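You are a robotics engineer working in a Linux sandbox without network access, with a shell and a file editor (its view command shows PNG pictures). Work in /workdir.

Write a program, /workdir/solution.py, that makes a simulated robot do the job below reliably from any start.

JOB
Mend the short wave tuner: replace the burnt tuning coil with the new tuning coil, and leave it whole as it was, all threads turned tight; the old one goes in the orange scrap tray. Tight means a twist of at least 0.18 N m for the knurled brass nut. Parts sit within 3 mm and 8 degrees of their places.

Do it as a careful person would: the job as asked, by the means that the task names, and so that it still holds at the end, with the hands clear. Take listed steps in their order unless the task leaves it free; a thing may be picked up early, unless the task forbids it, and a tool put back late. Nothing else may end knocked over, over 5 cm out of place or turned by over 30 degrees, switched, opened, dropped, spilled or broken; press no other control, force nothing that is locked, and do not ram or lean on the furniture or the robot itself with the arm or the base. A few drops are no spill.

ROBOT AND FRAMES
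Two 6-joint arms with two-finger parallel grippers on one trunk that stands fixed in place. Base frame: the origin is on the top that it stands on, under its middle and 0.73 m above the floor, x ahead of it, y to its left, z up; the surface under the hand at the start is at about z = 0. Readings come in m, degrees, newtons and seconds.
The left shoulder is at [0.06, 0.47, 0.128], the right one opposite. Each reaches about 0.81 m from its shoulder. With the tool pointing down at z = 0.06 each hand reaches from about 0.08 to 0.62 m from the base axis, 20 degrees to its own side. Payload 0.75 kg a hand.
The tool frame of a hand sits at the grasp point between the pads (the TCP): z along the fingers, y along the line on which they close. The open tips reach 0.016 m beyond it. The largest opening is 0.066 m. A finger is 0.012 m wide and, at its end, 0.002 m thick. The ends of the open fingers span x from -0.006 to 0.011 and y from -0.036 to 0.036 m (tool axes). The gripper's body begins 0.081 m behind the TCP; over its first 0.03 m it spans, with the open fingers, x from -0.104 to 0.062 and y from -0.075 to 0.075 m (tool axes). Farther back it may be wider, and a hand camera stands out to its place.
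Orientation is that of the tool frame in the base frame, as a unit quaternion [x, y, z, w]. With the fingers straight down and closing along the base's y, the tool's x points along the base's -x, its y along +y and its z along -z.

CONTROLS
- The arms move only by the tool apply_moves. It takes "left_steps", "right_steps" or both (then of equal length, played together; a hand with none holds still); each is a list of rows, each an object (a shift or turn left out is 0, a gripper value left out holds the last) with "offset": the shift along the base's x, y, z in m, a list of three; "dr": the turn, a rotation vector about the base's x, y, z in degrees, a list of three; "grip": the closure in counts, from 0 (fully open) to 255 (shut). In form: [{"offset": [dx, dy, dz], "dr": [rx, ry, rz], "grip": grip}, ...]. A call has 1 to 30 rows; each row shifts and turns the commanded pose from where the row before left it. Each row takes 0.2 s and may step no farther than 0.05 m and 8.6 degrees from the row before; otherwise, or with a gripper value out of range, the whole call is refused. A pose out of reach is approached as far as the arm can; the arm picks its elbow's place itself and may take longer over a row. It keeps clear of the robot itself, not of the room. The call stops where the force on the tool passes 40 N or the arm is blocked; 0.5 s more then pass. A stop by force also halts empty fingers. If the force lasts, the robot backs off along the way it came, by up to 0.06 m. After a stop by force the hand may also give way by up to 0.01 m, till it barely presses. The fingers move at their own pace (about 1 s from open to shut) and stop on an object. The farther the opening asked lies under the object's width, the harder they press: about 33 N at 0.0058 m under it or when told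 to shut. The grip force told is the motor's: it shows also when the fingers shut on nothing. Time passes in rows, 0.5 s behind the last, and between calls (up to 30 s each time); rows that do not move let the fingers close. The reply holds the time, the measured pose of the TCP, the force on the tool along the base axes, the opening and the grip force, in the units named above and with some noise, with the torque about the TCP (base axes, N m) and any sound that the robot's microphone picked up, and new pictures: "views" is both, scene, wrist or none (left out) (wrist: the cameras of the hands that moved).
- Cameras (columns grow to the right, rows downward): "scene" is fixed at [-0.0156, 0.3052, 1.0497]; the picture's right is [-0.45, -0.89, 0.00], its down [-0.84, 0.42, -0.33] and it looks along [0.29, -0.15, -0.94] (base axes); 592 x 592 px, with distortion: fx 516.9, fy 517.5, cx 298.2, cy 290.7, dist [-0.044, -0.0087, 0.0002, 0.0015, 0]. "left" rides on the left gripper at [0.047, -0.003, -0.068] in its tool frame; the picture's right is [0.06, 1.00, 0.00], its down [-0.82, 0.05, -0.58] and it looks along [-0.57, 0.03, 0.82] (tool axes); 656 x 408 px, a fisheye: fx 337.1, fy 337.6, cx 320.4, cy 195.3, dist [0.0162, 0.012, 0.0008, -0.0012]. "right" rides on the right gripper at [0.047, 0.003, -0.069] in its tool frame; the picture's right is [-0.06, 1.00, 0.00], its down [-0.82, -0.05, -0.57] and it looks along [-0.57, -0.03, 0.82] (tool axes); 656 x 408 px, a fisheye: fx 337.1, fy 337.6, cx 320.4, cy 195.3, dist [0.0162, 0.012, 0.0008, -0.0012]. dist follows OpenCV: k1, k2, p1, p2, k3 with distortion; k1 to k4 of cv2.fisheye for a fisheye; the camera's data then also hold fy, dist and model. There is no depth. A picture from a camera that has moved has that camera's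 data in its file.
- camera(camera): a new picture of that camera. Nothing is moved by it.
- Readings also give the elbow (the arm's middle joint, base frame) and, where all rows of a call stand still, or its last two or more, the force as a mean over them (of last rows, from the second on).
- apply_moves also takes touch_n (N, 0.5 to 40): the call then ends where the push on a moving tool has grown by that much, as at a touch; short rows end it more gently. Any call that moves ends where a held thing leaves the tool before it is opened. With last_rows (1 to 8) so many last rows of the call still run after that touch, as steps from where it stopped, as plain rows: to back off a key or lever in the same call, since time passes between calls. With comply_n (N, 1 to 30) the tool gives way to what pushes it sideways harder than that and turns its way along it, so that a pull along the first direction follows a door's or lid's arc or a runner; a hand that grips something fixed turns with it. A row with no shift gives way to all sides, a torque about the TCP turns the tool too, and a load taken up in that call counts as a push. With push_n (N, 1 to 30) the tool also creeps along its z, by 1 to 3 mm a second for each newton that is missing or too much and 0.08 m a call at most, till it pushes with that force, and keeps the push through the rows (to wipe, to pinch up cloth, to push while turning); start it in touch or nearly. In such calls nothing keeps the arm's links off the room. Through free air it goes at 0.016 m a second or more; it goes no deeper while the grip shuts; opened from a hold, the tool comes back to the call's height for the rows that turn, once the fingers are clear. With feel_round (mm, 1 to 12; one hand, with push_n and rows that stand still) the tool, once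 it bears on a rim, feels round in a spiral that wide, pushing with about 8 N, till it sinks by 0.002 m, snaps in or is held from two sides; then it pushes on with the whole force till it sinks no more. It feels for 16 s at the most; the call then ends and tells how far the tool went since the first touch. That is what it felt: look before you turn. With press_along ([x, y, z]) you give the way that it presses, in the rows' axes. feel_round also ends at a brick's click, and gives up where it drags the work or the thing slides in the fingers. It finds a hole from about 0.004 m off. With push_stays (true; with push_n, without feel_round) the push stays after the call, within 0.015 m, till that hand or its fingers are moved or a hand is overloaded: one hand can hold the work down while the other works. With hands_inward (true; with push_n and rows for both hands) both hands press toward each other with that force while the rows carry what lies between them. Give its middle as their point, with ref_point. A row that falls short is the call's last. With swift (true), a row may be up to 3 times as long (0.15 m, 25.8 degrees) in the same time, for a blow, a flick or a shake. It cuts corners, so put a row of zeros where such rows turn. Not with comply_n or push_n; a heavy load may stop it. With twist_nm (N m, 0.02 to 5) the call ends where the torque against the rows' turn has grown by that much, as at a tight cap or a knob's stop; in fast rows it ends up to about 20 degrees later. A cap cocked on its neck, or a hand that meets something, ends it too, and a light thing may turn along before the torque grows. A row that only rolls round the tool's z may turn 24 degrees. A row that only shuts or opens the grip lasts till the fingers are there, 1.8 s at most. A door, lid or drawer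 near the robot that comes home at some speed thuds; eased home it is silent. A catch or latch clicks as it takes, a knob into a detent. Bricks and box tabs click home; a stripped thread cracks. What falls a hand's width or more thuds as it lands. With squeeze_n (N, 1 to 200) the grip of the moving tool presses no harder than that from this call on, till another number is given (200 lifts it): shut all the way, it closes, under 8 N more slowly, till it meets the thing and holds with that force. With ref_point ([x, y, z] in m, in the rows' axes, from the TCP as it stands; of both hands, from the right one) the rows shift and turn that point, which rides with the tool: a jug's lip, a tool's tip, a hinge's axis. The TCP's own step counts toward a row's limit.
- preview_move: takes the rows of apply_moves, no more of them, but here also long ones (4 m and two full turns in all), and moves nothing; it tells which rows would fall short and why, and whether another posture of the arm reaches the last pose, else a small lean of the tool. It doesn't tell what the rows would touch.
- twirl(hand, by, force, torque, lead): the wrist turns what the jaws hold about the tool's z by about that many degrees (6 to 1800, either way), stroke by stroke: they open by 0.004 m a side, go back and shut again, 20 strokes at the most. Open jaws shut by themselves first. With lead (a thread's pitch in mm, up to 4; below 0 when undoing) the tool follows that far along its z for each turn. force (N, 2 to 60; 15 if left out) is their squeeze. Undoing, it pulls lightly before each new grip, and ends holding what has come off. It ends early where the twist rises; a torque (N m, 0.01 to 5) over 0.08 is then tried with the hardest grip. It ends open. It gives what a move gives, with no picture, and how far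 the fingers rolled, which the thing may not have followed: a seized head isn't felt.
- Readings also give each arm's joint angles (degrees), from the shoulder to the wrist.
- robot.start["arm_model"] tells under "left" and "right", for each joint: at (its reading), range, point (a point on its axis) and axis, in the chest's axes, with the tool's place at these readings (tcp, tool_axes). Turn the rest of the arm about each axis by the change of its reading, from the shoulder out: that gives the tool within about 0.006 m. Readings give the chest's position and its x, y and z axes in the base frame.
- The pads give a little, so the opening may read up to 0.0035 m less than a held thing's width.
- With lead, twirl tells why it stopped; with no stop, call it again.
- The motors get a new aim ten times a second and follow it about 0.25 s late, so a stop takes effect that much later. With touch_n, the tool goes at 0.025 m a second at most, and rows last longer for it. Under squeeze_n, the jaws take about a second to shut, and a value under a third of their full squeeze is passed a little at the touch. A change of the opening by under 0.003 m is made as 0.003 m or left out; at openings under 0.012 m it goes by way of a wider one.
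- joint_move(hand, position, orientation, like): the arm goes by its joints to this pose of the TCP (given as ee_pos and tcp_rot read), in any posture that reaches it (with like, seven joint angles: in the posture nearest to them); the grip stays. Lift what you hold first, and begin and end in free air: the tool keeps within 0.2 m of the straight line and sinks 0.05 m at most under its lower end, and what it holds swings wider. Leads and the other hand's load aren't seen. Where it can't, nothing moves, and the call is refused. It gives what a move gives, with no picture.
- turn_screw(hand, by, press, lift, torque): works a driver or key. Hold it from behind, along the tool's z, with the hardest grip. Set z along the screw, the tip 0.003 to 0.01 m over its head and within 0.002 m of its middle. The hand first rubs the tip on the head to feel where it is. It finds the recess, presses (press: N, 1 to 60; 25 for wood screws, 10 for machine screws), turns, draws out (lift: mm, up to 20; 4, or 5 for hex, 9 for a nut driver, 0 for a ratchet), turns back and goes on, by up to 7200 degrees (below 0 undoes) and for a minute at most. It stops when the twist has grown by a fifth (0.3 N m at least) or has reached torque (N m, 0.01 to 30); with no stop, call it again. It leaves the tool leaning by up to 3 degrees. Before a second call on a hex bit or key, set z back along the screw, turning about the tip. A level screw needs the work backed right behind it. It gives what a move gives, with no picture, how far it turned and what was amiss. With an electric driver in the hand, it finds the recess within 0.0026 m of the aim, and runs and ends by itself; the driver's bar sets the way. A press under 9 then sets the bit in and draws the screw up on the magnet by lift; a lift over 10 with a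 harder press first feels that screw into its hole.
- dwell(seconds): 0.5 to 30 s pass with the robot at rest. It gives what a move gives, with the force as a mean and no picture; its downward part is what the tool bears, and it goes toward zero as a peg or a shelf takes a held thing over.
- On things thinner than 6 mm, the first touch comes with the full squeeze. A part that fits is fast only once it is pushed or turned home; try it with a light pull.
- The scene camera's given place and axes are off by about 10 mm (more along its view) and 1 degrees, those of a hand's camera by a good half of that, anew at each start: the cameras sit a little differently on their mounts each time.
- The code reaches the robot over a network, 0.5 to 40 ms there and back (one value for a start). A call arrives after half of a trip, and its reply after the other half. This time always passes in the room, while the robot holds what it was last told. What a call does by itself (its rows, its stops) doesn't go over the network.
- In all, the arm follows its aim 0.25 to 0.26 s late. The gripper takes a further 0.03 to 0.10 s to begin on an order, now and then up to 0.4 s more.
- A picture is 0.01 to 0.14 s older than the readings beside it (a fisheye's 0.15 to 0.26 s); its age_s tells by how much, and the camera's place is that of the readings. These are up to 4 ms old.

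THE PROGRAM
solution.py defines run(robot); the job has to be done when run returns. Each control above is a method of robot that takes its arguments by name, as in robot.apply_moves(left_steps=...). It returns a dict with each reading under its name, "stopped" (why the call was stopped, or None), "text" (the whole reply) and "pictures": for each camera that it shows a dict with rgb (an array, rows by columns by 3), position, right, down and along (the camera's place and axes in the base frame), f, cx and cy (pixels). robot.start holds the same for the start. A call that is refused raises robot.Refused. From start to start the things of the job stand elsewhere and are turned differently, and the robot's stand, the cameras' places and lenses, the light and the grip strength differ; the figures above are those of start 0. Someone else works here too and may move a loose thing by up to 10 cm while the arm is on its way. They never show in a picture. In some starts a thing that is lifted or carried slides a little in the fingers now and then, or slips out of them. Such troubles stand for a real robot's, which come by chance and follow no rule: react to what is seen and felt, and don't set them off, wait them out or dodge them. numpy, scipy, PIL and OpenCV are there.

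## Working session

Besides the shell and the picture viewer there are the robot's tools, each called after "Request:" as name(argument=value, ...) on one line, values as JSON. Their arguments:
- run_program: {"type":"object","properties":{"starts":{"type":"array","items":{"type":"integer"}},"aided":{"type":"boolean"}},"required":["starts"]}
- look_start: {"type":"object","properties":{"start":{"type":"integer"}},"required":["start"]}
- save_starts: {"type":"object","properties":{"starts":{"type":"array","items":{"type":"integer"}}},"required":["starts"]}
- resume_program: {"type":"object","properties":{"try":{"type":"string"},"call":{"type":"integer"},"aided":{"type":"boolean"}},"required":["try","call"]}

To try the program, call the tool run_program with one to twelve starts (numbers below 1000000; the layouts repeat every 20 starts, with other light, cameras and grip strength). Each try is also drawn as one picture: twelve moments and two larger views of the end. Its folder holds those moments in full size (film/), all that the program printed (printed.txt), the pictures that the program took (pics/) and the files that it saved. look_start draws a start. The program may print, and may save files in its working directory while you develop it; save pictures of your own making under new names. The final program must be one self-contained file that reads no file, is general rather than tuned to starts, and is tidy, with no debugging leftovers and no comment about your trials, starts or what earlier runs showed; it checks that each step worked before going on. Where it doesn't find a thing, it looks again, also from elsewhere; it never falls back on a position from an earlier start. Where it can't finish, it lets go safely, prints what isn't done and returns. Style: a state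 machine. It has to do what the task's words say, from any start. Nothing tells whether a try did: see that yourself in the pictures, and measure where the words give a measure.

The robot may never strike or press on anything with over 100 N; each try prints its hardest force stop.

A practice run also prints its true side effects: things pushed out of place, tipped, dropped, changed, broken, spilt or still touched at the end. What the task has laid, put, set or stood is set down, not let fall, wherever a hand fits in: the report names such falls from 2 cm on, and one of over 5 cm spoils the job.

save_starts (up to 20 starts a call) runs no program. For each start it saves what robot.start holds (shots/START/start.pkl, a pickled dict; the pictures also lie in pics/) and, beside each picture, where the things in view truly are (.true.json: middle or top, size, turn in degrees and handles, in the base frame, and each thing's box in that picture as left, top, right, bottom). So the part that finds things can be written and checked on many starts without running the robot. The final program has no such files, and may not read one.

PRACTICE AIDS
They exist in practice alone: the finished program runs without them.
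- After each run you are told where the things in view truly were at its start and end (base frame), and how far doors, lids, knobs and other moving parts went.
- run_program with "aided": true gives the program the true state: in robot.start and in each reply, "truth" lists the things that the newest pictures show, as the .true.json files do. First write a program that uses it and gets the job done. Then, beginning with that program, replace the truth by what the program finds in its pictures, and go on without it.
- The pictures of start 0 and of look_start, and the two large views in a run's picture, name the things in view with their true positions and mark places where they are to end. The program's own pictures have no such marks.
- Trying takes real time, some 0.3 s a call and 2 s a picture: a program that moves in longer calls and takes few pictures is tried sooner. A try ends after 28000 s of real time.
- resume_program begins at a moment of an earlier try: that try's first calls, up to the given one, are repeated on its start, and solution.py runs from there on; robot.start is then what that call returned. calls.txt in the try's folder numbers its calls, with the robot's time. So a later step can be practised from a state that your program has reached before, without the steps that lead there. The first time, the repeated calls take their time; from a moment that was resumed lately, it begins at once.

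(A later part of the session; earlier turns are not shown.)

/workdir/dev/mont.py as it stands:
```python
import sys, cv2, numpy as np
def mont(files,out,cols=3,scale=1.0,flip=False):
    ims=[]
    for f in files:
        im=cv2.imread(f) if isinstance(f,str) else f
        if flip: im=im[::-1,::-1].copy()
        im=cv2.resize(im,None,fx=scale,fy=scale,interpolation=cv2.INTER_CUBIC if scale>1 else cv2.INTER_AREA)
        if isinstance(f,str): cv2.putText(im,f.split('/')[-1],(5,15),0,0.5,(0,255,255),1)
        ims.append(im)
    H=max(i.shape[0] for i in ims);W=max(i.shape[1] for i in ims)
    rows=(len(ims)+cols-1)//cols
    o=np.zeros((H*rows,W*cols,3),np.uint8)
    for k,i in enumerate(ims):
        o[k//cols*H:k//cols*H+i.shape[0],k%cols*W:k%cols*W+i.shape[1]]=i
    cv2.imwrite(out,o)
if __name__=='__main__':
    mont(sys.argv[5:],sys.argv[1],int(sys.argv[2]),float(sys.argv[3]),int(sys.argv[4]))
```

Request:
run_program(starts=[0,15], aided=true)

```text
start 0: the program ran to its end; ended at 143 s after 192 calls; force stops 0; side effects: none; picture: runs/003_start0/film.png
truly, at the start (base frame, m): screening can middle [0.345, 0.06, 0.092], turned -90.0 degrees; new tuning coil middle [0.284, 0.272, 0.026], turned -174.0 degrees; knurled brass nut middle [0.345, 0.06, 0.134], turned -90.0 degrees; orange scrap tray top [0.345, -0.18, 0.014], turned -90.0 degrees; tuner case middle [0.345, 0.1, 0.076], turned -90.0 degrees; orange scrap tray middle [0.345, -0.18, 0.025], turned -90.0 degrees; tuner repair board middle [0.365, 0.1, 0.01], turned -90.0 degrees; tuner leaflet middle [0.645, 0.328, 0.133], turned -90.0 degrees; blue antistatic t-shirt middle [0.635, -0.018, 0.049], its own corners (two of the hem, then the upper outer ends)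 [[0.543, -0.026, 0.01], [0.645, 0.002, 0.007], [0.554, -0.146, 0.017], [0.567, 0.042, 0.006]], the middle of its top edge [0.743, -0.049, 0.01], 12% lying open; washing basket middle [0.643, -0.04, 0.06], turned -90.0 degrees; yellow measuring lead middle [0.462, -0.372, 0.002]
truly, at the end (base frame, m): screening can middle [0.345, 0.06, 0.092], turned -90.0 degrees; new tuning coil middle [0.284, 0.272, 0.026], turned -174.0 degrees; knurled brass nut middle [0.345, 0.06, 0.134], turned -90.0 degrees; orange scrap tray top [0.345, -0.18, 0.014], turned -90.0 degrees; tuner case middle [0.345, 0.1, 0.076], turned -90.0 degrees; tuner repair board middle [0.365, 0.1, 0.01], turned -90.0 degrees; orange scrap tray middle [0.345, -0.18, 0.025], turned -90.0 degrees; yellow measuring lead middle [0.462, -0.372, 0.002]; blue measuring lead middle [0.461, -0.425, 0.002]; yellow test plug middle [0.592, -0.358, 0.007], turned -90.0 degrees; yellow test plug middle [0.592, -0.386, 0.007], turned -90.0 degrees; blue test plug middle [0.592, -0.411, 0.007], turned -90.0 degrees; tuner leaflet middle [0.645, 0.328, 0.133], turned -90.0 degrees
w 0.0655 t 108.6 
go left [0.3275 0.1884 0.19  ] err mm [-0.6 -1.  -3.6] deg [ 0.7  1.6 -1. ] None F [2.6, -1.8, 0.7] w 0.0655 t 110.1 
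go left [0.2648 0.1215 0.19  ] err mm [-1.   3.6 -0.4] deg [ 0.   0.6 -0.1] None F [-1.1, 3.4, -1.5] w 0.0655 t 112.3 
go left [0.3372 0.2148 0.19  ] err mm [-1.7 -0.3 -1.6] deg [ 0.4  1.9 -0.2] None F [2.2, -2.7, 0.5] w 0.0655 t 114.8 
go left [0.325  0.1901 0.19  ] err mm [-1.5  0.5 -2. ] deg [ 1.   1.7 -0.9] None F [3.0, -2.7, 0.6] w 0.0655 t 116.0 
go left [0.254  0.1288 0.19  ] err mm [-2.7  4.  -2.1] deg [ 0.2  0.2 -0.7] None F [0.1, 3.1, -1.2] w 0.0655 t 118.2 
go left [0.3065 0.1884 0.19  ] err mm [-3.1 -0.7  0. ] deg [ 0.2  1.3 -1. ] None F [1.1, -2.1, 1.0] w 0.0655 t 120.3 
go left [0.3108 0.1655 0.19  ] err mm [-2.7  3.  -1.4] deg [-0.   1.1  0.1] None F [-0.8, 3.3, -0.4] w 0.0655 t 121.8 
go left [0.242  0.1643 0.19  ] err mm [-0.9 -0.1 -1.7] deg [ 0.3  0.5 -0.1] None F [1.6, -2.7, 1.5] w 0.0655 t 123.5 
go left [0.2601 0.1344 0.19  ] err mm [-2.   4.  -1.6] deg [-0.4  0.5 -0.2] None F [-0.3, 2.2, -0.7] w 0.0655 t 124.7 
go left [0.335  0.1453 0.19  ] err mm [-3.4  2.3 -0.9] deg [0.2 1.3 0.1] None F [-2.7, 2.6, -0.7] w 0.0655 t 126.8 
go left [0.2841 0.1429 0.19  ] err mm [-1.5  1.3 -3.1] deg [ 0.4  0.9 -0.3] None F [1.8, -2.9, 1.5] w 0.0655 t 129.0 
go left [0.2665 0.1291 0.19  ] err mm [-1.6  4.  -1.2] deg [ 0.1  0.  -0.4] None F [-1.3, 2.5, -0.7] w 0.0655 t 130.5 
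go left [0.2161 0.1525 0.19  ] err mm [-1.7 -0.1 -0.3] deg [0.6 0.7 0.1] None F [1.1, -2.4, 0.8] w 0.0655 t 131.7 
go left [0.281  0.1656 0.1979] err mm [-4.3  2.3 -0.3] deg [-0.3  1.   0.1] None F [-1.8, 2.7, -2.0] w 0.0655 t 133.4 
go left [0.2719 0.176  0.19  ] err mm [-0.9  0.1 -1.1] deg [ 0.7  0.9 -0.2] None F [1.6, -1.6, 0.0] w 0.0655 t 135.2 
go left [0.3269 0.204  0.19  ] err mm [-5.8  0.7 -0.9] deg [ 0.2  1.4 -0.8] None F [-1.9, -0.2, -0.5] w 0.0655 t 136.9 
go left [0.3223 0.211  0.19  ] err mm [-3.4  2.7 -0.6] deg [ 0.2  1.2 -0.3] None F [-2.5, 0.9, -0.7] w 0.0655 t 138.3 
go left [0.2611 0.2095 0.19  ] err mm [-0.1 -1.4 -0.3] deg [ 0.2  1.3 -0.4] None F [1.7, -2.2, 1.1] w 0.0655 t 139.7 
go left [0.2256 0.1757 0.19  ] err mm [-1.7  3.5 -1.3] deg [ 0.1  0.8 -0.9] None F [-0.2, 1.7, -0.3] w 0.0655 t 140.8 
go left [0.2114 0.1607 0.19  ] err mm [-1.4  3.9 -1.2] deg [ 0.3  0.7 -0.7] None F [0.5, 2.4, -0.5] w 0.0655 t 141.8 
go left [0.2295 0.1759 0.19  ] err mm [-2.5 -0.4  0.4] deg [ 0.4  0.6 -0.2] None F [0.1, -2.6, 1.0] w 0.0655 t 142.7

start 15: the program ran to its end; ended at 142 s after 192 calls; force stops 0; side effects: none; picture: runs/003_start15/film.png
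truly, at the start (base frame, m): screening can middle [0.345, -0.09, 0.092], turned -90.0 degrees; new tuning coil middle [0.329, 0.136, 0.026], turned -114.0 degrees; knurled brass nut middle [0.345, -0.09, 0.134], turned -90.0 degrees; orange scrap tray top [0.345, -0.33, 0.014], turned -90.0 degrees; tuner case middle [0.345, -0.05, 0.076], turned -90.0 degrees; tuner repair board middle [0.365, -0.05, 0.01], turned -90.0 degrees; orange scrap tray middle [0.345, -0.33, 0.025], turned -90.0 degrees; tuner leaflet middle [0.645, 0.178, 0.133], turned -90.0 degrees; blue antistatic t-shirt middle [0.635, -0.168, 0.049], its own corners (two of the hem, then the upper outer ends) [[0.543, -0.176, 0.01], [0.645, -0.148, 0.007], [0.554, -0.296, 0.017], [0.567, -0.108, 0.006]], the middle of its top edge [0.743, -0.199, 0.01], 12% lying open; washing basket middle [0.643, -0.19, 0.06], turned -90.0 degrees
truly, at the end (base frame, m): screening can middle [0.345, -0.09, 0.092], turned -90.0 degrees; new tuning coil middle [0.329, 0.136, 0.026], turned -114.0 degrees; knurled brass nut middle [0.345, -0.09, 0.134], turned -90.0 degrees; orange scrap tray top [0.345, -0.33, 0.014], turned -90.0 degrees; tuner case middle [0.345, -0.05, 0.076], turned -90.0 degrees; tuner repair board middle [0.365, -0.05, 0.01], turned -90.0 degrees; orange scrap tray middle [0.345, -0.33, 0.025], turned -90.0 degrees; black measuring lead middle [0.461, 0.422, 0.002]; red measuring lead middle [0.461, 0.475, 0.002]
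-0.5  0.2 -7. ] deg [-0.7  2.1  0.5] None F [3.0, 3.7, 0.7] w 0.066 t 108.8 
go right [ 0.259  -0.0655  0.19  ] err mm [ 0.4 -5.7 -2.5] deg [-0.6 -0.2  0.5] None F [-1.8, -3.8, -0.6] w 0.066 t 111.9 
go right [ 0.2555 -0.1474  0.19  ] err mm [-0.4 -1.3 -3. ] deg [-0.4  0.4 -0.2] None F [1.3, 2.8, 0.5] w 0.066 t 113.4 
go right [ 0.3014 -0.1523  0.19  ] err mm [-0.8 -0.2 -1.2] deg [-0.2  1.   0.3] None F [2.2, 2.6, 1.3] w 0.066 t 114.7 
go right [ 0.2528 -0.0958  0.19  ] err mm [-2.5 -5.3 -4.4] deg [-0.4  0.1  0.8] None F [-0.8, -2.9, -1.9] w 0.066 t 116.4 
go right [ 0.2627 -0.1262  0.19  ] err mm [-0.7  0.1 -2.4] deg [-0.8  0.1 -0. ] None F [0.9, 2.9, -0.3] w 0.066 t 117.6 
go right [ 0.3002 -0.1297  0.19  ] err mm [-4.4 -4.7 -2.9] deg [0.2 1.2 0.2] None F [-2.1, -1.9, -1.1] w 0.066 t 119.1 
go right [ 0.2716 -0.1637  0.19  ] err mm [ 1.3 -2.5 -1.7] deg [-0.6  1.1  0.4] None F [1.7, 3.1, 0.4] w 0.066 t 120.4 
go right [ 0.25   -0.0725  0.19  ] err mm [ 1.6 -6.6 -2. ] deg [-0.9 -0.4  0.5] None F [0.1, -3.5, -0.9] w 0.066 t 122.5 
go right [ 0.3529 -0.1156  0.19  ] err mm [-3.7 -1.7 -3.2] deg [-0.3  1.7 -0.2] None F [-3.4, -3.7, -0.9] w 0.066 t 125.7 
go right [ 0.3047 -0.1299  0.19  ] err mm [ 2.3 -1.4 -4.4] deg [-0.5  1.2  0.7] None F [2.4, 3.1, 1.1] w 0.066 t 127.7 
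go right [ 0.3099 -0.1404  0.19  ] err mm [-3.9 -2.6 -1.6] deg [0.4 1.1 0.2] None F [-2.2, -2.8, -2.0] w 0.066 t 129.0 
go right [ 0.249  -0.1663  0.19  ] err mm [ 1.2 -2.  -0.7] deg [-0.3  0.9  0.7] None F [1.1, 2.6, 1.8] w 0.066 t 130.3 
go right [ 0.2649 -0.1182  0.1979] err mm [-1.8 -5.9 -2.2] deg [-0.   0.2  0.8] None F [-2.3, -3.2, -0.8] w 0.066 t 131.8 
go right [ 0.2719 -0.146   0.19  ] err mm [ 0.7  0.  -1.9] deg [-0.3  0.7  0.9] None F [2.1, 2.0, 1.0] w 0.066 t 133.8 
go right [ 0.2718 -0.1493  0.19  ] err mm [ 0.1  0.1 -1.2] deg [-0.3  0.2  0.8] None F [1.6, 3.2, 0.1] w 0.066 t 134.9 
go right [ 0.3174 -0.18    0.19  ] err mm [-4.1 -2.9 -1.9] deg [0.2 1.7 0.1] None F [-3.3, -2.0, -1.1] w 0.066 t 136.6 
go right [ 0.2327 -0.1533  0.19  ] err mm [ 0.7 -0.5 -1. ] deg [-0.1  0.2  0.4] None F [1.1, 2.7, 0.9] w 0.066 t 138.3 
go right [ 0.1986 -0.0729  0.19  ] err mm [ 1.2 -5.5 -1.7] deg [-0.7 -0.6  0.7] None F [-0.4, -4.3, -1.2] w 0.066 t 139.9 
go right [ 0.1945 -0.0462  0.19  ] err mm [ 1.1 -3.8 -3.2] deg [-1.1 -0.3  0.6] None F [-0.3, -3.3, -0.7] w 0.066 t 140.8 
go right [ 0.2033 -0.0853  0.19  ] err mm [-0.9  1.6 -5. ] deg [-0.5  0.  -0.1] None F [-0.1, 4.4, -0.3] w 0.066 t 141.9
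```

```bash
cd /workdir; sed -n 1,78p runs/003_start0/printed.txt | cut -c8-130 | sed 's/w 0.0.*//; s/None//' | awk 'NR<=26 || NR>50'; python3 dev/mont.py /tmp/a.png 3 1.0 1 $(ls runs/003_start0/pics/*left.png | sed -n '2p;4p;6p;7p;20p;26p;32p;35p;38p')
```

```text
 [0.335 0.07  0.19 ] err mm [-2.6  4.1 -1.9] deg [ 0.3  0.2 -0.1]  F [-1.8, 3.6, -2.1] 
 [0.337 0.07  0.19 ] err mm [-3.1  1.8 -1.7] deg [ 0.1  0.1 -0.1]  F [-3.4, 4.1, -1.9] 
 [0.339 0.07  0.19 ] err mm [-4.6  1.1 -1.7] deg [ 0.1  0.1 -0.1]  F [-2.4, 4.1, -2.0] 
 [0.341 0.07  0.19 ] err mm [-5.1  0.8 -2.2] deg [0.1 0.1 0. ]  F [-2.7, 4.6, -1.8] 
 [0.343 0.07  0.19 ] err mm [-3.8  0.6 -2.8] deg [0.1 0.1 0. ]  F [-3.8, 4.8, -2.2] 
 [0.345 0.07  0.19 ] err mm [-4.5 -0.1 -2.5] deg [0.1 0.  0. ]  F [-4.0, 4.5, -2.2] 
 [0.347 0.07  0.19 ] err mm [-3.9  0.5 -2.5] deg [0.1 0.1 0. ]  F [-3.5, 4.1, -1.5] 
 [0.345 0.07  0.19 ] err mm [-1.7  0.3 -2.5] deg [0.1 0.1 0. ]  F [-1.3, 1.6, -0.8] 
 [0.343 0.07  0.19 ] err mm [ 0.5  0.  -2.7] deg [0. 0. 0.]  F [0.7, -1.8, 2.1] 
 [0.341 0.07  0.19 ] err mm [ 1.7  0.9 -4.3] deg [0.3 0.2 0. ]  F [2.6, -3.5, 1.0] 
 [0.339 0.07  0.19 ] err mm [ 2.1  0.5 -7. ] deg [0.5 0.3 0. ]  F [4.0, -5.4, 0.8] 
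 [0.337 0.07  0.19 ] err mm [  2.2   0.6 -10. ] deg [ 0.8  0.5 -0.1]  F [4.8, -5.4, 0.9] 
 [0.335 0.07  0.19 ] err mm [  2.2   0.2 -10.6] deg [ 0.8  0.6 -0.1]  F [3.6, -5.0, 1.2] 
 [0.333 0.07  0.19 ] err mm [  2.6   0.4 -10.4] deg [0.8 0.5 0. ]  F [3.2, -5.6, 1.6] 
 [0.331 0.07  0.19 ] err mm [  2.4   0.  -10.3] deg [0.8 0.5 0. ]  F [4.5, -5.3, -0.1] 
 [0.329 0.07  0.19 ] err mm [ 1.9 -0.2 -9.9] deg [0.8 0.5 0. ]  F [3.8, -4.6, 1.3] 
 [0.327 0.07  0.19 ] err mm [ 1.4 -0.2 -9.9] deg [0.8 0.5 0. ]  F [3.2, -4.4, 1.3] 
 [0.325 0.07  0.19 ] err mm [ 1.5 -0.7 -9.8] deg [0.8 0.5 0. ]  F [4.1, -5.4, 2.0] 
 [0.323 0.07  0.19 ] err mm [  1.9  -0.8 -10.5] deg [0.8 0.5 0. ]  F [3.9, -5.7, 1.7] 
 [0.325 0.07  0.19 ] err mm [ -0.2  -0.8 -10.4] deg [ 0.8  0.5 -0.1]  F [1.2, -3.7, -0.4] 
 [0.327 0.07  0.19 ] err mm [ -2.4  -0.4 -10.2] deg [0.9 0.6 0. ]  F [-0.7, 0.3, -0.4] 
 [0.329 0.07  0.19 ] err mm [-3.9 -0.7 -7.9] deg [0.7 0.3 0. ]  F [-1.9, 1.9, -1.5] 
 [0.331 0.07  0.19 ] err mm [-3.8 -0.4 -6.1] deg [0.5 0.3 0. ]  F [-2.0, 3.6, -1.9] 
 [0.333 0.07  0.19 ] err mm [-3.7  0.2 -3.4] deg [0.3 0.2 0. ]  F [-2.7, 4.1, -1.1] 
 [0.335 0.07  0.19 ] err mm [-3.8  0.7 -2.5] deg [0.1 0.1 0.1]  F [-3.2, 3.8, -1.0] 
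 [0.335 0.072 0.19 ] err mm [-2.7 -0.8 -2.3] deg [0.1 0.1 0. ]  F [-1.0, 1.1, -0.6] 
 [0.335 0.07  0.194] err mm [ -2.   -1.3 -12.6] deg [1.  0.6 0.1]  F [1.5, -2.8, -0.8] 
 [0.335 0.07  0.196] err mm [ -2.3  -0.7 -12.6] deg [1.  0.7 0.1]  F [-0.4, 0.2, -1.9] 
 [0.335 0.07  0.198] err mm [ -2.5  -0.3 -12.7] deg [1.3 0.8 0.1]  F [0.6, -0.6, -1.8] 
 [0.335 0.07  0.2  ] err mm [ -2.3  -0.7 -10.6] deg [1.  0.6 0. ]  F [-0.8, -0.5, -1.8] 
 [0.335 0.07  0.202] err mm [ -2.   -0.7 -10.6] deg [0.9 0.6 0. ]  F [-1.0, 1.6, -1.4] 
 [0.335 0.07  0.2  ] err mm [-1.8 -1.  -8.5] deg [0.8 0.5 0. ]  F [0.9, -2.7, -0.4] 
 [0.335 0.07  0.198] err mm [-1.2 -1.6 -7.5] deg [0.7 0.5 0. ]  F [2.8, -4.5, 1.3] 
 [0.335 0.07  0.196] err mm [-1.2 -2.  -7.6] deg [0.6 0.3 0. ]  F [3.0, -4.9, 1.1] 
 [0.335 0.07  0.194] err mm [-1.2 -1.6 -8.8] deg [0.7 0.3 0. ]  F [2.8, -4.7, 1.0] 
 [0.335 0.07  0.192] err mm [-1.1 -1.3 -9.3] deg [0.8 0.5 0. ]  F [3.1, -5.7, 1.5] 
 [0.335 0.07  0.19 ] err mm [-1.4 -1.3 -9.5] deg [0.8 0.5 0. ]  F [3.8, -5.3, 0.9] 
 [0.335 0.07  0.188] err mm [-1.3 -1.1 -9.6] deg [0.8 0.5 0. ]  F [3.9, -5.1, 1.1] 
 [0.335 0.07  0.186] err mm [-1.3 -1.1 -9.9] deg [0.8 0.5 0. ]  F [3.8, -5.9, 1.1] 
 [0.335 0.07  0.184] err mm [ -1.1  -0.7 -10.2] deg [0.8 0.5 0. ]  F [2.1, -4.8, 1.3] 
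 [0.335 0.07  0.182] err mm [-1.1 -1.3 -8.8] deg [0.7 0.5 0. ]  F [2.9, -5.5, 1.3] 
 [0.335 0.07  0.18 ] err mm [-1.5 -0.8 -9.8] deg [0.8 0.5 0.1]  F [3.8, -6.0, 2.0] 
 [0.335 0.07  0.178] err mm [-1.4 -0.3 -9.9] deg [0.8 0.5 0.1]  F [3.3, -5.6, 1.2] 
 [0.335 0.07  0.18 ] err mm [ -2.1   0.4 -11.8] deg [1.1 0.7 0.1]  F [0.9, -1.0, -1.4] 
 [0.335 0.07  0.182] err mm [ -2.3   0.8 -12.9] deg [1.1 0.7 0.1]  F [-0.3, -0.3, -2.5] 
 [0.335 0.07  0.184] err mm [ -1.8   0.3 -11.2] deg [1.  0.6 0.1]  F [-0.2, 0.9, -1.9] 
 [0.335 0.07  0.186] err mm [-1.7  0.  -9.9] deg [0.9 0.5 0.1]  F [-0.4, 0.6, -2.1] 
 [0.335 0.07  0.188] err mm [-1.8  0.4 -9.8] deg [0.9 0.6 0.1]  F [-0.5, 1.2, -1.0] 
 [0.335 0.07  0.19 ] err mm [ -2.2   0.6 -11.1] deg [1.  0.6 0.1]  F [-0.9, 0.6, -1.1] 
 83.3
_pos: [0.3333, 0.0705, 0.1805]
p_rot: [-0.001, 1.0, 0.007, -0.005]
ist_force: [-0.5, 0.5, -1.0]
an force: [-0.51, 0.48, -1.5]
```

View /tmp/a.png

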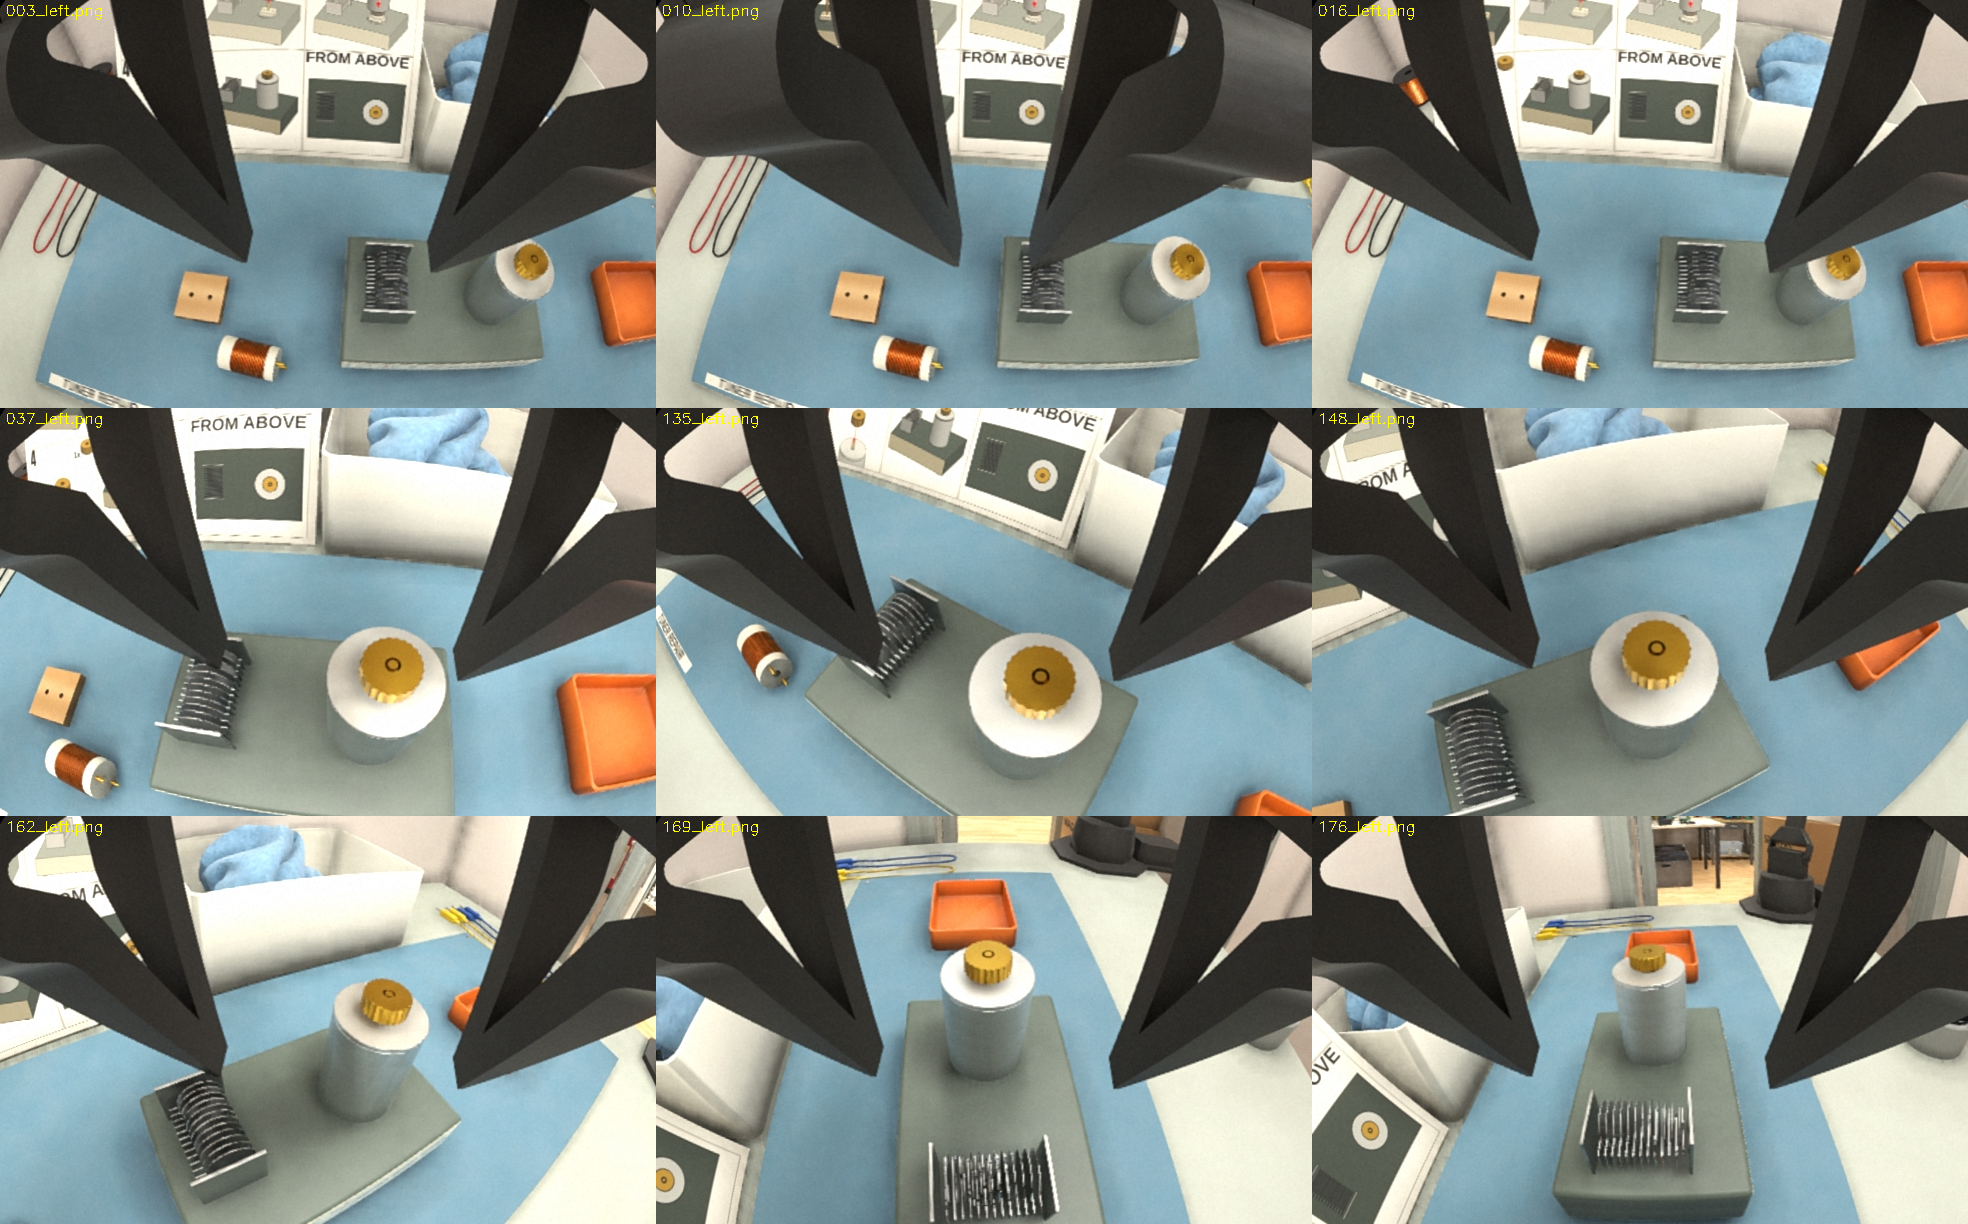

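```bash
cd /workdir && cat > dev/kin.py <<'E'
import numpy as np, pickle
from scipy.spatial.transform import Rotation as Rot
IDX=[0,1,3,4,5,6]
def rotm(v):
    a=np.linalg.norm(v)
    if a<1e-12: return np.eye(3)
    k=v/a; K=np.array([[0,-k[2],k[1]],[k[2],0,-k[0]],[-k[1],k[0],0]])
    return np.eye(3)+np.sin(a)*K+(1-np.cos(a))*K@K
class Arm:
    def __init__(s,start,h):
        m=start['arm_model'][h]; s.h=h
        s.q0=np.radians(np.array(m['at'])[IDX]); s.rng=np.radians(np.array(m['range'])[IDX])
        c=np.array(start['chest position'])
        s.pt=np.array(m['point'])[IDX]+c; s.ax=np.array(m['axis'])[IDX]; s.ax/=np.linalg.norm(s.ax,axis=1)[:,None]
        s.tcp=np.array(m['tcp'])+c; s.R=Rot.from_matrix(np.array(m['tool_axes']).T).as_matrix()
    def fk(s,q,full=False):
        R=np.eye(3); t=np.zeros(3); P=[];A=[]
        for i in range(6):
            P.append(R@s.pt[i]+t); A.append(R@s.ax[i])
            Ri=rotm(s.ax[i]*(q[i]-s.q0[i]))
            t=t+R@(s.pt[i]-Ri@s.pt[i]); R=R@Ri
        p=R@s.tcp+t; R=R@s.R
        if full:
            P=np.array(P);A=np.array(A)
            return p,R,np.vstack([np.cross(A,p-P).T,A.T]),P,A
        return p,R
    def ik(s,p,R,q):
        q=np.array(q,float)
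        for it in range(50):
            p1,R1,J,_,_=s.fk(q,True)
            e=np.r_[p-p1,Rot.from_matrix(R@R1.T).as_rotvec()]
            if np.abs(e).max()<1e-7: break
            dq=np.linalg.solve(J.T@J+1e-8*np.eye(6),J.T@e)
            q+=dq*min(1,0.3/np.abs(dq).max())
        return q
def qread(r,h): return np.radians(np.array(r[h+'_joint angles'])[IDX])
def pose(r,h): return np.array(r[h+'_ee_pos']), Rot.from_quat(r[h+'_tcp_rot']).as_matrix()
E
cat > /tmp/an.py <<'E'
import sys; sys.path.insert(0,'dev')
from kin import *
np.set_printoptions(precision=2,suppress=True,linewidth=200)
L=pickle.load(open(sys.argv[1]+'/log.pkl','rb')); h=sys.argv[2]
A=Arm(L[0][2],h)
prev=None
n=0
for name,k,r,cmd in L[1:]:
    if name=='apply_moves' and h+'_steps' in k:
        n+=1
        q=qread(r,h); qm=A.ik(*pose(r,h),q); qc=A.ik(*cmd[h],q)
        p,R,J,_,_=A.fk(qm,True)
        tau=J.T@np.r_[r[h+'_wrist_force'],r[h+'_ft_torque']]
        if prev is not None and (6<n<32 or n>80): print(n,'dqc',np.degrees(qc-prev),'err',np.degrees(qm-qc),'tau',tau,'q',np.degrees(q).round(0))
        prev=qc
E
python3 /tmp/an.py runs/003_start0 left
```

```text
7 dqc [-0.19  0.28 -0.46 -0.    0.18 -0.19] err [ 0.17 -0.69  1.44  0.03 -0.59  0.06] tau [0.23 0.56 1.51 0.1  1.02 0.  ] q [56. 26. 61.  0. 93. 55.]
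8 dqc [-0.19  0.29 -0.47 -0.    0.18 -0.19] err [ 0.36 -0.76  1.57  0.03 -0.64  0.25] tau [-0.2   0.61  1.39 -0.04  0.87  0.03] q [56. 26. 61.  0. 93. 55.]
9 dqc [-0.19  0.29 -0.47 -0.    0.18 -0.19] err [ 0.43 -0.79  1.71  0.03 -0.76  0.43] tau [-0.24  0.53  1.48 -0.04  1.03  0.05] q [55. 26. 60.  0. 93. 55.]
10 dqc [-0.19  0.29 -0.48 -0.    0.19 -0.19] err [ 0.31 -0.58  1.49  0.03 -0.75  0.31] tau [0.15 0.65 1.71 0.11 1.16 0.03] q [55. 27. 60.  0. 94. 55.]
11 dqc [-0.19  0.3  -0.49 -0.    0.19 -0.19] err [ 0.46 -0.6   1.46 -0.07 -0.77  0.46] tau [0.3  0.67 1.69 0.17 1.14 0.04] q [55. 27. 59.  0. 94. 55.]
12 dqc [-0.19  0.3  -0.49 -0.    0.19 -0.19] err [ 0.33 -0.59  1.45  0.03 -0.7   0.33] tau [0.18 0.38 1.37 0.11 1.03 0.06] q [55. 27. 59.  0. 94. 55.]
13 dqc [ 0.19 -0.3   0.49  0.   -0.19  0.19] err [ 0.13 -0.22  0.84  0.03 -0.46  0.13] tau [0.04 0.27 0.61 0.06 0.41 0.03] q [55. 27. 59.  0. 94. 55.]
14 dqc [ 0.19 -0.3   0.49  0.   -0.19  0.19] err [-0.05  0.02  0.48 -0.   -0.5  -0.05] tau [ 0.25 -0.85 -0.9   0.08 -0.31 -0.02] q [55. 27. 59.  0. 94. 55.]
15 dqc [ 0.19 -0.29  0.48  0.   -0.19  0.19] err [-0.22  0.35  0.25 -0.01 -0.19 -0.22] tau [-0.01 -0.22 -1.07  0.03 -0.85 -0.04] q [55. 27. 59.  0. 94. 55.]
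16 dqc [ 0.19 -0.29  0.47  0.   -0.18  0.19] err [-0.24  0.59  0.37  0.02 -0.39 -0.24] tau [-0.03  0.03 -1.42  0.01 -1.29 -0.05] q [55. 27. 60.  0. 94. 55.]
17 dqc [ 0.19 -0.29  0.47  0.   -0.18  0.19] err [-0.22  0.85  0.53 -0.08 -0.46 -0.34] tau [-0.37 -0.02 -1.56 -0.13 -1.38 -0.04] q [55. 27. 60.  0. 93. 55.]
18 dqc [ 0.19 -0.28  0.46  0.   -0.18  0.19] err [-0.23  0.99  0.43  0.01 -0.43 -0.35] tau [-0.01 -0.24 -1.49 -0.   -1.2  -0.04] q [55. 27. 60.  0. 93. 55.]
19 dqc [ 0.19 -0.28  0.45  0.   -0.17  0.19] err [-0.25  0.95  0.46 -0.08 -0.48 -0.25] tau [ 0.28 -0.41 -1.66  0.17 -1.25 -0.02] q [55. 27. 61.  0. 93. 55.]
20 dqc [ 0.2  -0.28  0.45  0.   -0.17  0.2 ] err [-0.2   1.    0.35 -0.07 -0.43 -0.21] tau [-0.31  0.47 -1.22 -0.15 -1.31 -0.04] q [56. 27. 61.  0. 93. 56.]
21 dqc [ 0.2  -0.27  0.44  0.   -0.17  0.2 ] err [-0.14  0.98  0.32 -0.07 -0.38 -0.15] tau [-0.22 -0.28 -1.48 -0.09 -1.14 -0.05] q [56. 26. 62.  0. 93. 56.]
22 dqc [ 0.2  -0.27  0.43  0.   -0.16  0.2 ] err [-0.1   0.91  0.43 -0.07 -0.42 -0.1 ] tau [-0.03 -0.32 -1.4  -0.04 -1.06 -0.07] q [56. 26. 62.  0. 93. 56.]
23 dqc [ 0.2  -0.27  0.43  0.   -0.16  0.2 ] err [-0.08  1.02  0.23 -0.06 -0.33 -0.08] tau [-0.13 -0.57 -1.85 -0.05 -1.3  -0.07] q [56. 26. 63.  0. 92. 56.]
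24 dqc [ 0.2  -0.26  0.42  0.   -0.16  0.2 ] err [-0.11  1.09  0.26 -0.06 -0.43 -0.11] tau [-0.02 -0.4  -1.78  0.01 -1.32 -0.03] q [56. 26. 63.  0. 92. 56.]
25 dqc [-0.2   0.26 -0.42 -0.    0.16 -0.2 ] err [ 0.1   0.81  0.68 -0.06 -0.58 -0.02] tau [ 0.51  0.38 -0.61  0.24 -0.76 -0.01] q [56. 26. 63.  0. 92. 56.]
26 dqc [-0.2   0.27 -0.43 -0.    0.16 -0.2 ] err [ 0.28  0.57  1.03 -0.03 -0.53  0.27] tau [0.19 0.13 0.22 0.1  0.1  0.01] q [56. 26. 63.  0. 92. 56.]
27 dqc [-0.2   0.27 -0.43 -0.    0.16 -0.2 ] err [ 0.47  0.18  1.22 -0.09 -0.64  0.47] tau [0.2  0.51 0.88 0.14 0.46 0.06] q [56. 26. 63.  0. 93. 56.]
28 dqc [-0.2   0.27 -0.44 -0.    0.17 -0.2 ] err [ 0.39 -0.02  1.2   0.03 -0.61  0.39] tau [-0.2   0.6   1.25 -0.06  0.73  0.04] q [56. 26. 62.  0. 93. 56.]
29 dqc [-0.2   0.28 -0.45 -0.    0.17 -0.2 ] err [ 0.35 -0.24  1.04 -0.   -0.39  0.35] tau [-0.08  0.19  1.19 -0.02  0.92  0.06] q [56. 26. 62.  0. 93. 56.]
30 dqc [-0.19  0.28 -0.45 -0.    0.17 -0.19] err [ 0.31 -0.57  1.39  0.03 -0.67  0.43] tau [0.19 0.12 1.14 0.1  0.91 0.06] q [56. 26. 62.  0. 93. 56.]
31 dqc [-0.13 -0.41  0.66 -0.   -0.25 -0.13] err [ 0.31 -0.11  0.61  0.03 -0.35  0.31] tau [0.04 0.22 0.47 0.07 0.32 0.06] q [56. 26. 61.  0. 93. 56.]
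81 dqc [ 0.   -0.    0.   -0.02 -0.02 30.  ] err [ 0.34  0.65 -0.67 -1.1   1.62 -0.23] tau [ 0.03  0.48  1.44  0.01  1.   -0.07] q [ 56.  27.  60.  -1.  95. 145.]
82 dqc [ -0.     0.    -0.     0.02   0.02 -30.  ] err [ 0.32  0.78 -0.9  -1.    1.32  1.07] tau [-0.27  0.03 -0.   -0.07 -0.03  0.06] q [ 56.  27.  59.  -1.  95. 116.]
83 dqc [ -0.     0.    -0.01   0.     0.03 -30.  ] err [ 0.33  0.7   0.09 -0.73 -0.07  0.78] tau [-0.21 -0.02 -1.04 -0.05 -0.89  0.09] q [56. 27. 60. -1. 94. 86.]
84 dqc [ -0.     0.    -0.01  -0.01   0.03 -30.  ] err [ 0.34  0.7   0.19 -0.29  0.16  0.78] tau [ 0.52  0.44  0.16  0.21 -0.15  0.07] q [56. 27. 60. -0. 94. 56.]
85 dqc [  0.     0.    -0.01  -0.02   0.02 -30.  ] err [ 0.22  0.54  0.46  0.19 -0.26  0.21] tau [ 0.32 -0.15 -0.2   0.15 -0.11  0.06] q [56. 27. 60.  0. 94. 26.]
86 dqc [  0.     0.    -0.01  -0.02   0.01 -30.  ] err [0.05 0.7  0.11 0.7  0.39 0.34] tau [-0.05 -0.25  0.14  0.02  0.25  0.07] q [56. 27. 60.  1. 94. -4.]
87 dqc [  0.     0.    -0.    -0.02  -0.01 -30.  ] err [-0.03  0.63 -0.23  0.86  1.08  0.19] tau [0.26 0.05 0.28 0.15 0.26 0.04] q [ 56.  27.  60.   1.  95. -34.]
88 dqc [  0.    -0.     0.    -0.02  -0.02 -30.  ] err [-0.15  1.15 -1.44  1.    2.32  0.44] tau [0.34 0.6  1.6  0.17 1.11 0.05] q [ 55.  27.  59.   1.  96. -64.]
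89 dqc [-0.   -0.    0.    0.04  0.03 60.  ] err [-0.16  1.1  -0.48  0.9   0.48 -0.68] tau [-0.37 -0.45 -1.02 -0.2  -0.66 -0.06] q [55. 27. 60.  1. 94. -5.]
90 dqc [-0.   -0.01  0.01  0.04 -0.02 60.  ] err [-0.13  0.99  0.51  0.11 -0.44 -0.58] tau [ 0.04 -0.48 -1.82  0.04 -1.36 -0.11] q [55. 27. 61.  0. 93. 55.]
91 dqc [ -3.02 -23.53  34.94   3.64 -24.4  -43.73] err [ 0.18  0.91 -0.41  0.3   0.56  0.25] tau [-0.23  0.29 -0.98 -0.09 -0.8   0.02] q [53.  4. 95.  4. 70. 12.]
92 dqc [ -31.06  -14.15   26.69   45.76  -13.28 -103.88] err [ 0.07  0.02 -0.85 -0.72  1.55  1.17] tau [-0.16 -0.18 -0.55  0.12 -0.24  0.02] q [ 21. -11. 121.  49.  58. -91.]
93 dqc [ 23.39  -4.12   4.51 -25.04 -30.5   41.09] err [-0.86  0.43 -0.41  2.86  2.1  -2.79] tau [-0.12  0.14 -0.96  0.04 -0.52 -0.02] q [ 44. -15. 126.  27.  28. -54.]
94 dqc [  2.5   30.51 -48.77 -23.36  60.81  -2.69] err [-0.63  0.04  0.22  1.12  0.82 -0.04] tau [-0.25  0.4   1.41 -0.08  0.87  0.06] q [ 47.  15.  78.   2.  87. -54.]
95 dqc [-11.42 -20.04  29.95  22.77 -23.99   5.57] err [-0.17  1.32 -0.99  0.4   1.74 -0.58] tau [-0.2  -0.09 -1.02  0.02 -0.63 -0.06] q [ 36.  -4. 106.  24.  64. -49.]
96 dqc [ 26.01  11.26 -17.64 -28.56  17.73  87.9 ] err [-0.39 -0.48  0.66  0.56  0.08 -0.55] tau [-0.26  0.36  1.26 -0.08  0.7  -0.05] q [62.  6. 90. -4. 80. 39.]
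97 dqc [ -23.84  -13.2    17.66   14.49  -17.27 -100.12] err [-0.31  0.88 -0.88  0.93  1.83 -0.4 ] tau [ 0.17  0.09 -0.93  0.16 -0.6   0.02] q [ 38.  -6. 107.  11.  65. -61.]
98 dqc [ -0.47  -3.91   8.03  13.41 -12.72   3.94] err [-0.3   0.95 -1.08  0.19  2.38 -0.4 ] tau [-0.02  0.03 -1.2   0.06 -0.71 -0.12] q [ 37. -10. 114.  23.  52. -57.]
99 dqc [ 36.43   3.51  -2.26 -57.41   5.22 121.96] err [ 0.03 -0.84  1.19  0.33 -0.45 -0.61] tau [-0.6   0.25  1.14  0.07  0.62 -0.  ] q [ 74.  -8. 114. -34.  55.  65.]
100 dqc [ -28.13  -12.91   16.05   46.23  -27.86 -107.87] err [-0.39  0.13 -0.58  2.47  1.85 -2.47] tau [ 0.13 -0.28 -1.01  0.13 -0.49  0.05] q [ 46. -20. 129.  14.  29. -45.]
101 dqc [  2.89  17.45 -27.06  -8.14  37.64  22.86] err [-0.47 -0.28  0.51  1.01  0.52 -0.53] tau [-0.54 -0.06  0.83 -0.31  0.56 -0.04] q [ 48.  -3. 103.   5.  66. -20.]
102 dqc [ 19.22 -20.02  29.16 -33.66 -32.07  78.19] err [-0.06  0.18 -0.06  0.87  0.14 -0.76] tau [-0.01 -0.3  -1.32 -0.2  -0.54 -0.02] q [ 68. -23. 131. -29.  33.  58.]
103 dqc [  8.04  15.38 -15.61 -13.42  22.72   2.64] err [-0.18 -0.95  1.14  0.55 -0.71 -0.17] tau [-0.35  0.12  0.78  0.17  0.43  0.03] q [ 76.  -8. 117. -43.  55.  61.]
104 dqc [-27.16  19.08 -33.4   45.12  28.19 -91.71] err [-0.25 -0.09  0.3   0.82  0.79 -0.14] tau [0.1  0.05 1.03 0.03 0.73 0.06] q [ 49.  11.  83.   3.  84. -31.]
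105 dqc [  9.11 -25.92  39.45 -10.52 -50.56  59.49] err [-0.34  0.11  0.14  1.62  0.44 -1.59] tau [ 0.06 -0.3  -1.37 -0.04 -0.63 -0.01] q [ 58. -14. 122.  -7.  34.  28.]
106 dqc [  1.99  15.94 -25.82   6.26  39.51   9.48] err [-0.13 -0.74  1.12  0.07 -0.34 -0.5 ] tau [-0.04  0.1   0.9  -0.04  0.58 -0.03] q [60.  1. 97. -2. 72. 38.]
107 dqc [ 14.96 -18.42  25.53 -23.68 -22.06  29.72] err [ 0.04  0.31 -0.57  0.91  0.92 -0.62] tau [ 0.04 -0.11 -0.92 -0.12 -0.5  -0.  ] q [ 75. -17. 121. -25.  52.  68.]
108 dqc [-20.33  16.92 -25.64  24.98  28.15 -64.19] err [-0.21 -0.59  0.73  1.03  0.2  -0.22] tau [-0.06  0.48  1.34 -0.02  0.64  0.02] q [54. -1. 97. -0. 79.  4.]
109 dqc [  2.77 -23.86  37.81 -13.44 -55.58  14.47] err [-0.16  0.28 -0.57  1.89  1.24 -1.84] tau [-0.14  0.15 -0.51 -0.03 -0.27  0.02] q [ 57. -24. 133. -12.  25.  16.]
110 dqc [ -25.53    5.55   -3.44   64.2    10.68 -113.42] err [-0.17 -0.29  0.06 -0.4   1.86  0.7 ] tau [0.53 0.1  0.58 0.01 0.38 0.03] q [ 32. -19. 130.  49.  36. -94.]
111 dqc [  3.97   8.68 -18.68 -30.68  26.49  43.78] err [-0.42 -0.11  0.11  0.6   1.28 -0.43] tau [ 0.42  0.04  0.82  0.05  0.5  -0.02] q [ 35. -10. 112.  20.  62. -52.]
112 dqc [ 19.37 -16.91  18.96 -26.33 -20.77  50.33] err [-0.73  0.65 -0.84  2.41  0.97 -2.28] tau [ 0.02 -0.11 -1.02 -0.03 -0.5  -0.02] q [ 54. -26. 130.  -5.  41.  -3.]
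113 dqc [ 22.71   9.67  -7.94 -28.73  18.56  47.7 ] err [-0.52 -0.9   0.73  1.33 -0.55 -1.77] tau [-0.23 -0.03  0.49  0.03  0.33  0.01] q [ 77. -18. 123. -35.  58.  45.]
114 dqc [  8.59   5.51  -2.21 -10.2    7.87  17.09] err [-0.19 -0.94  0.83  0.8  -0.48 -1.15] tau [-0.45  0.04  0.76  0.1   0.45 -0.05] q [ 86. -12. 121. -46.  66.  63.]
115 dqc [ -4.22  -7.96  10.12  -7.19 -13.11  -0.82] err [ 0.21 -0.05 -0.43  1.19  0.39 -1.12] tau [ 0.34 -0.11 -0.94 -0.13 -0.44  0.04] q [ 82. -19. 130. -52.  53.  62.]
```

```bash
cd /workdir && python3 - <<'E'
import cv2,sys
sys.path.insert(0,'dev')
from mont import mont
a=cv2.imread('runs/003_start0/pics/176_left.png')[::-1,::-1][110:408,200:480]
b=cv2.imread('runs/003_start0/pics/135_left.png')[::-1,::-1][110:408,220:500]
mont([a,b],'/tmp/a.png',2,3.4)
E
```

```text
(no output)
```

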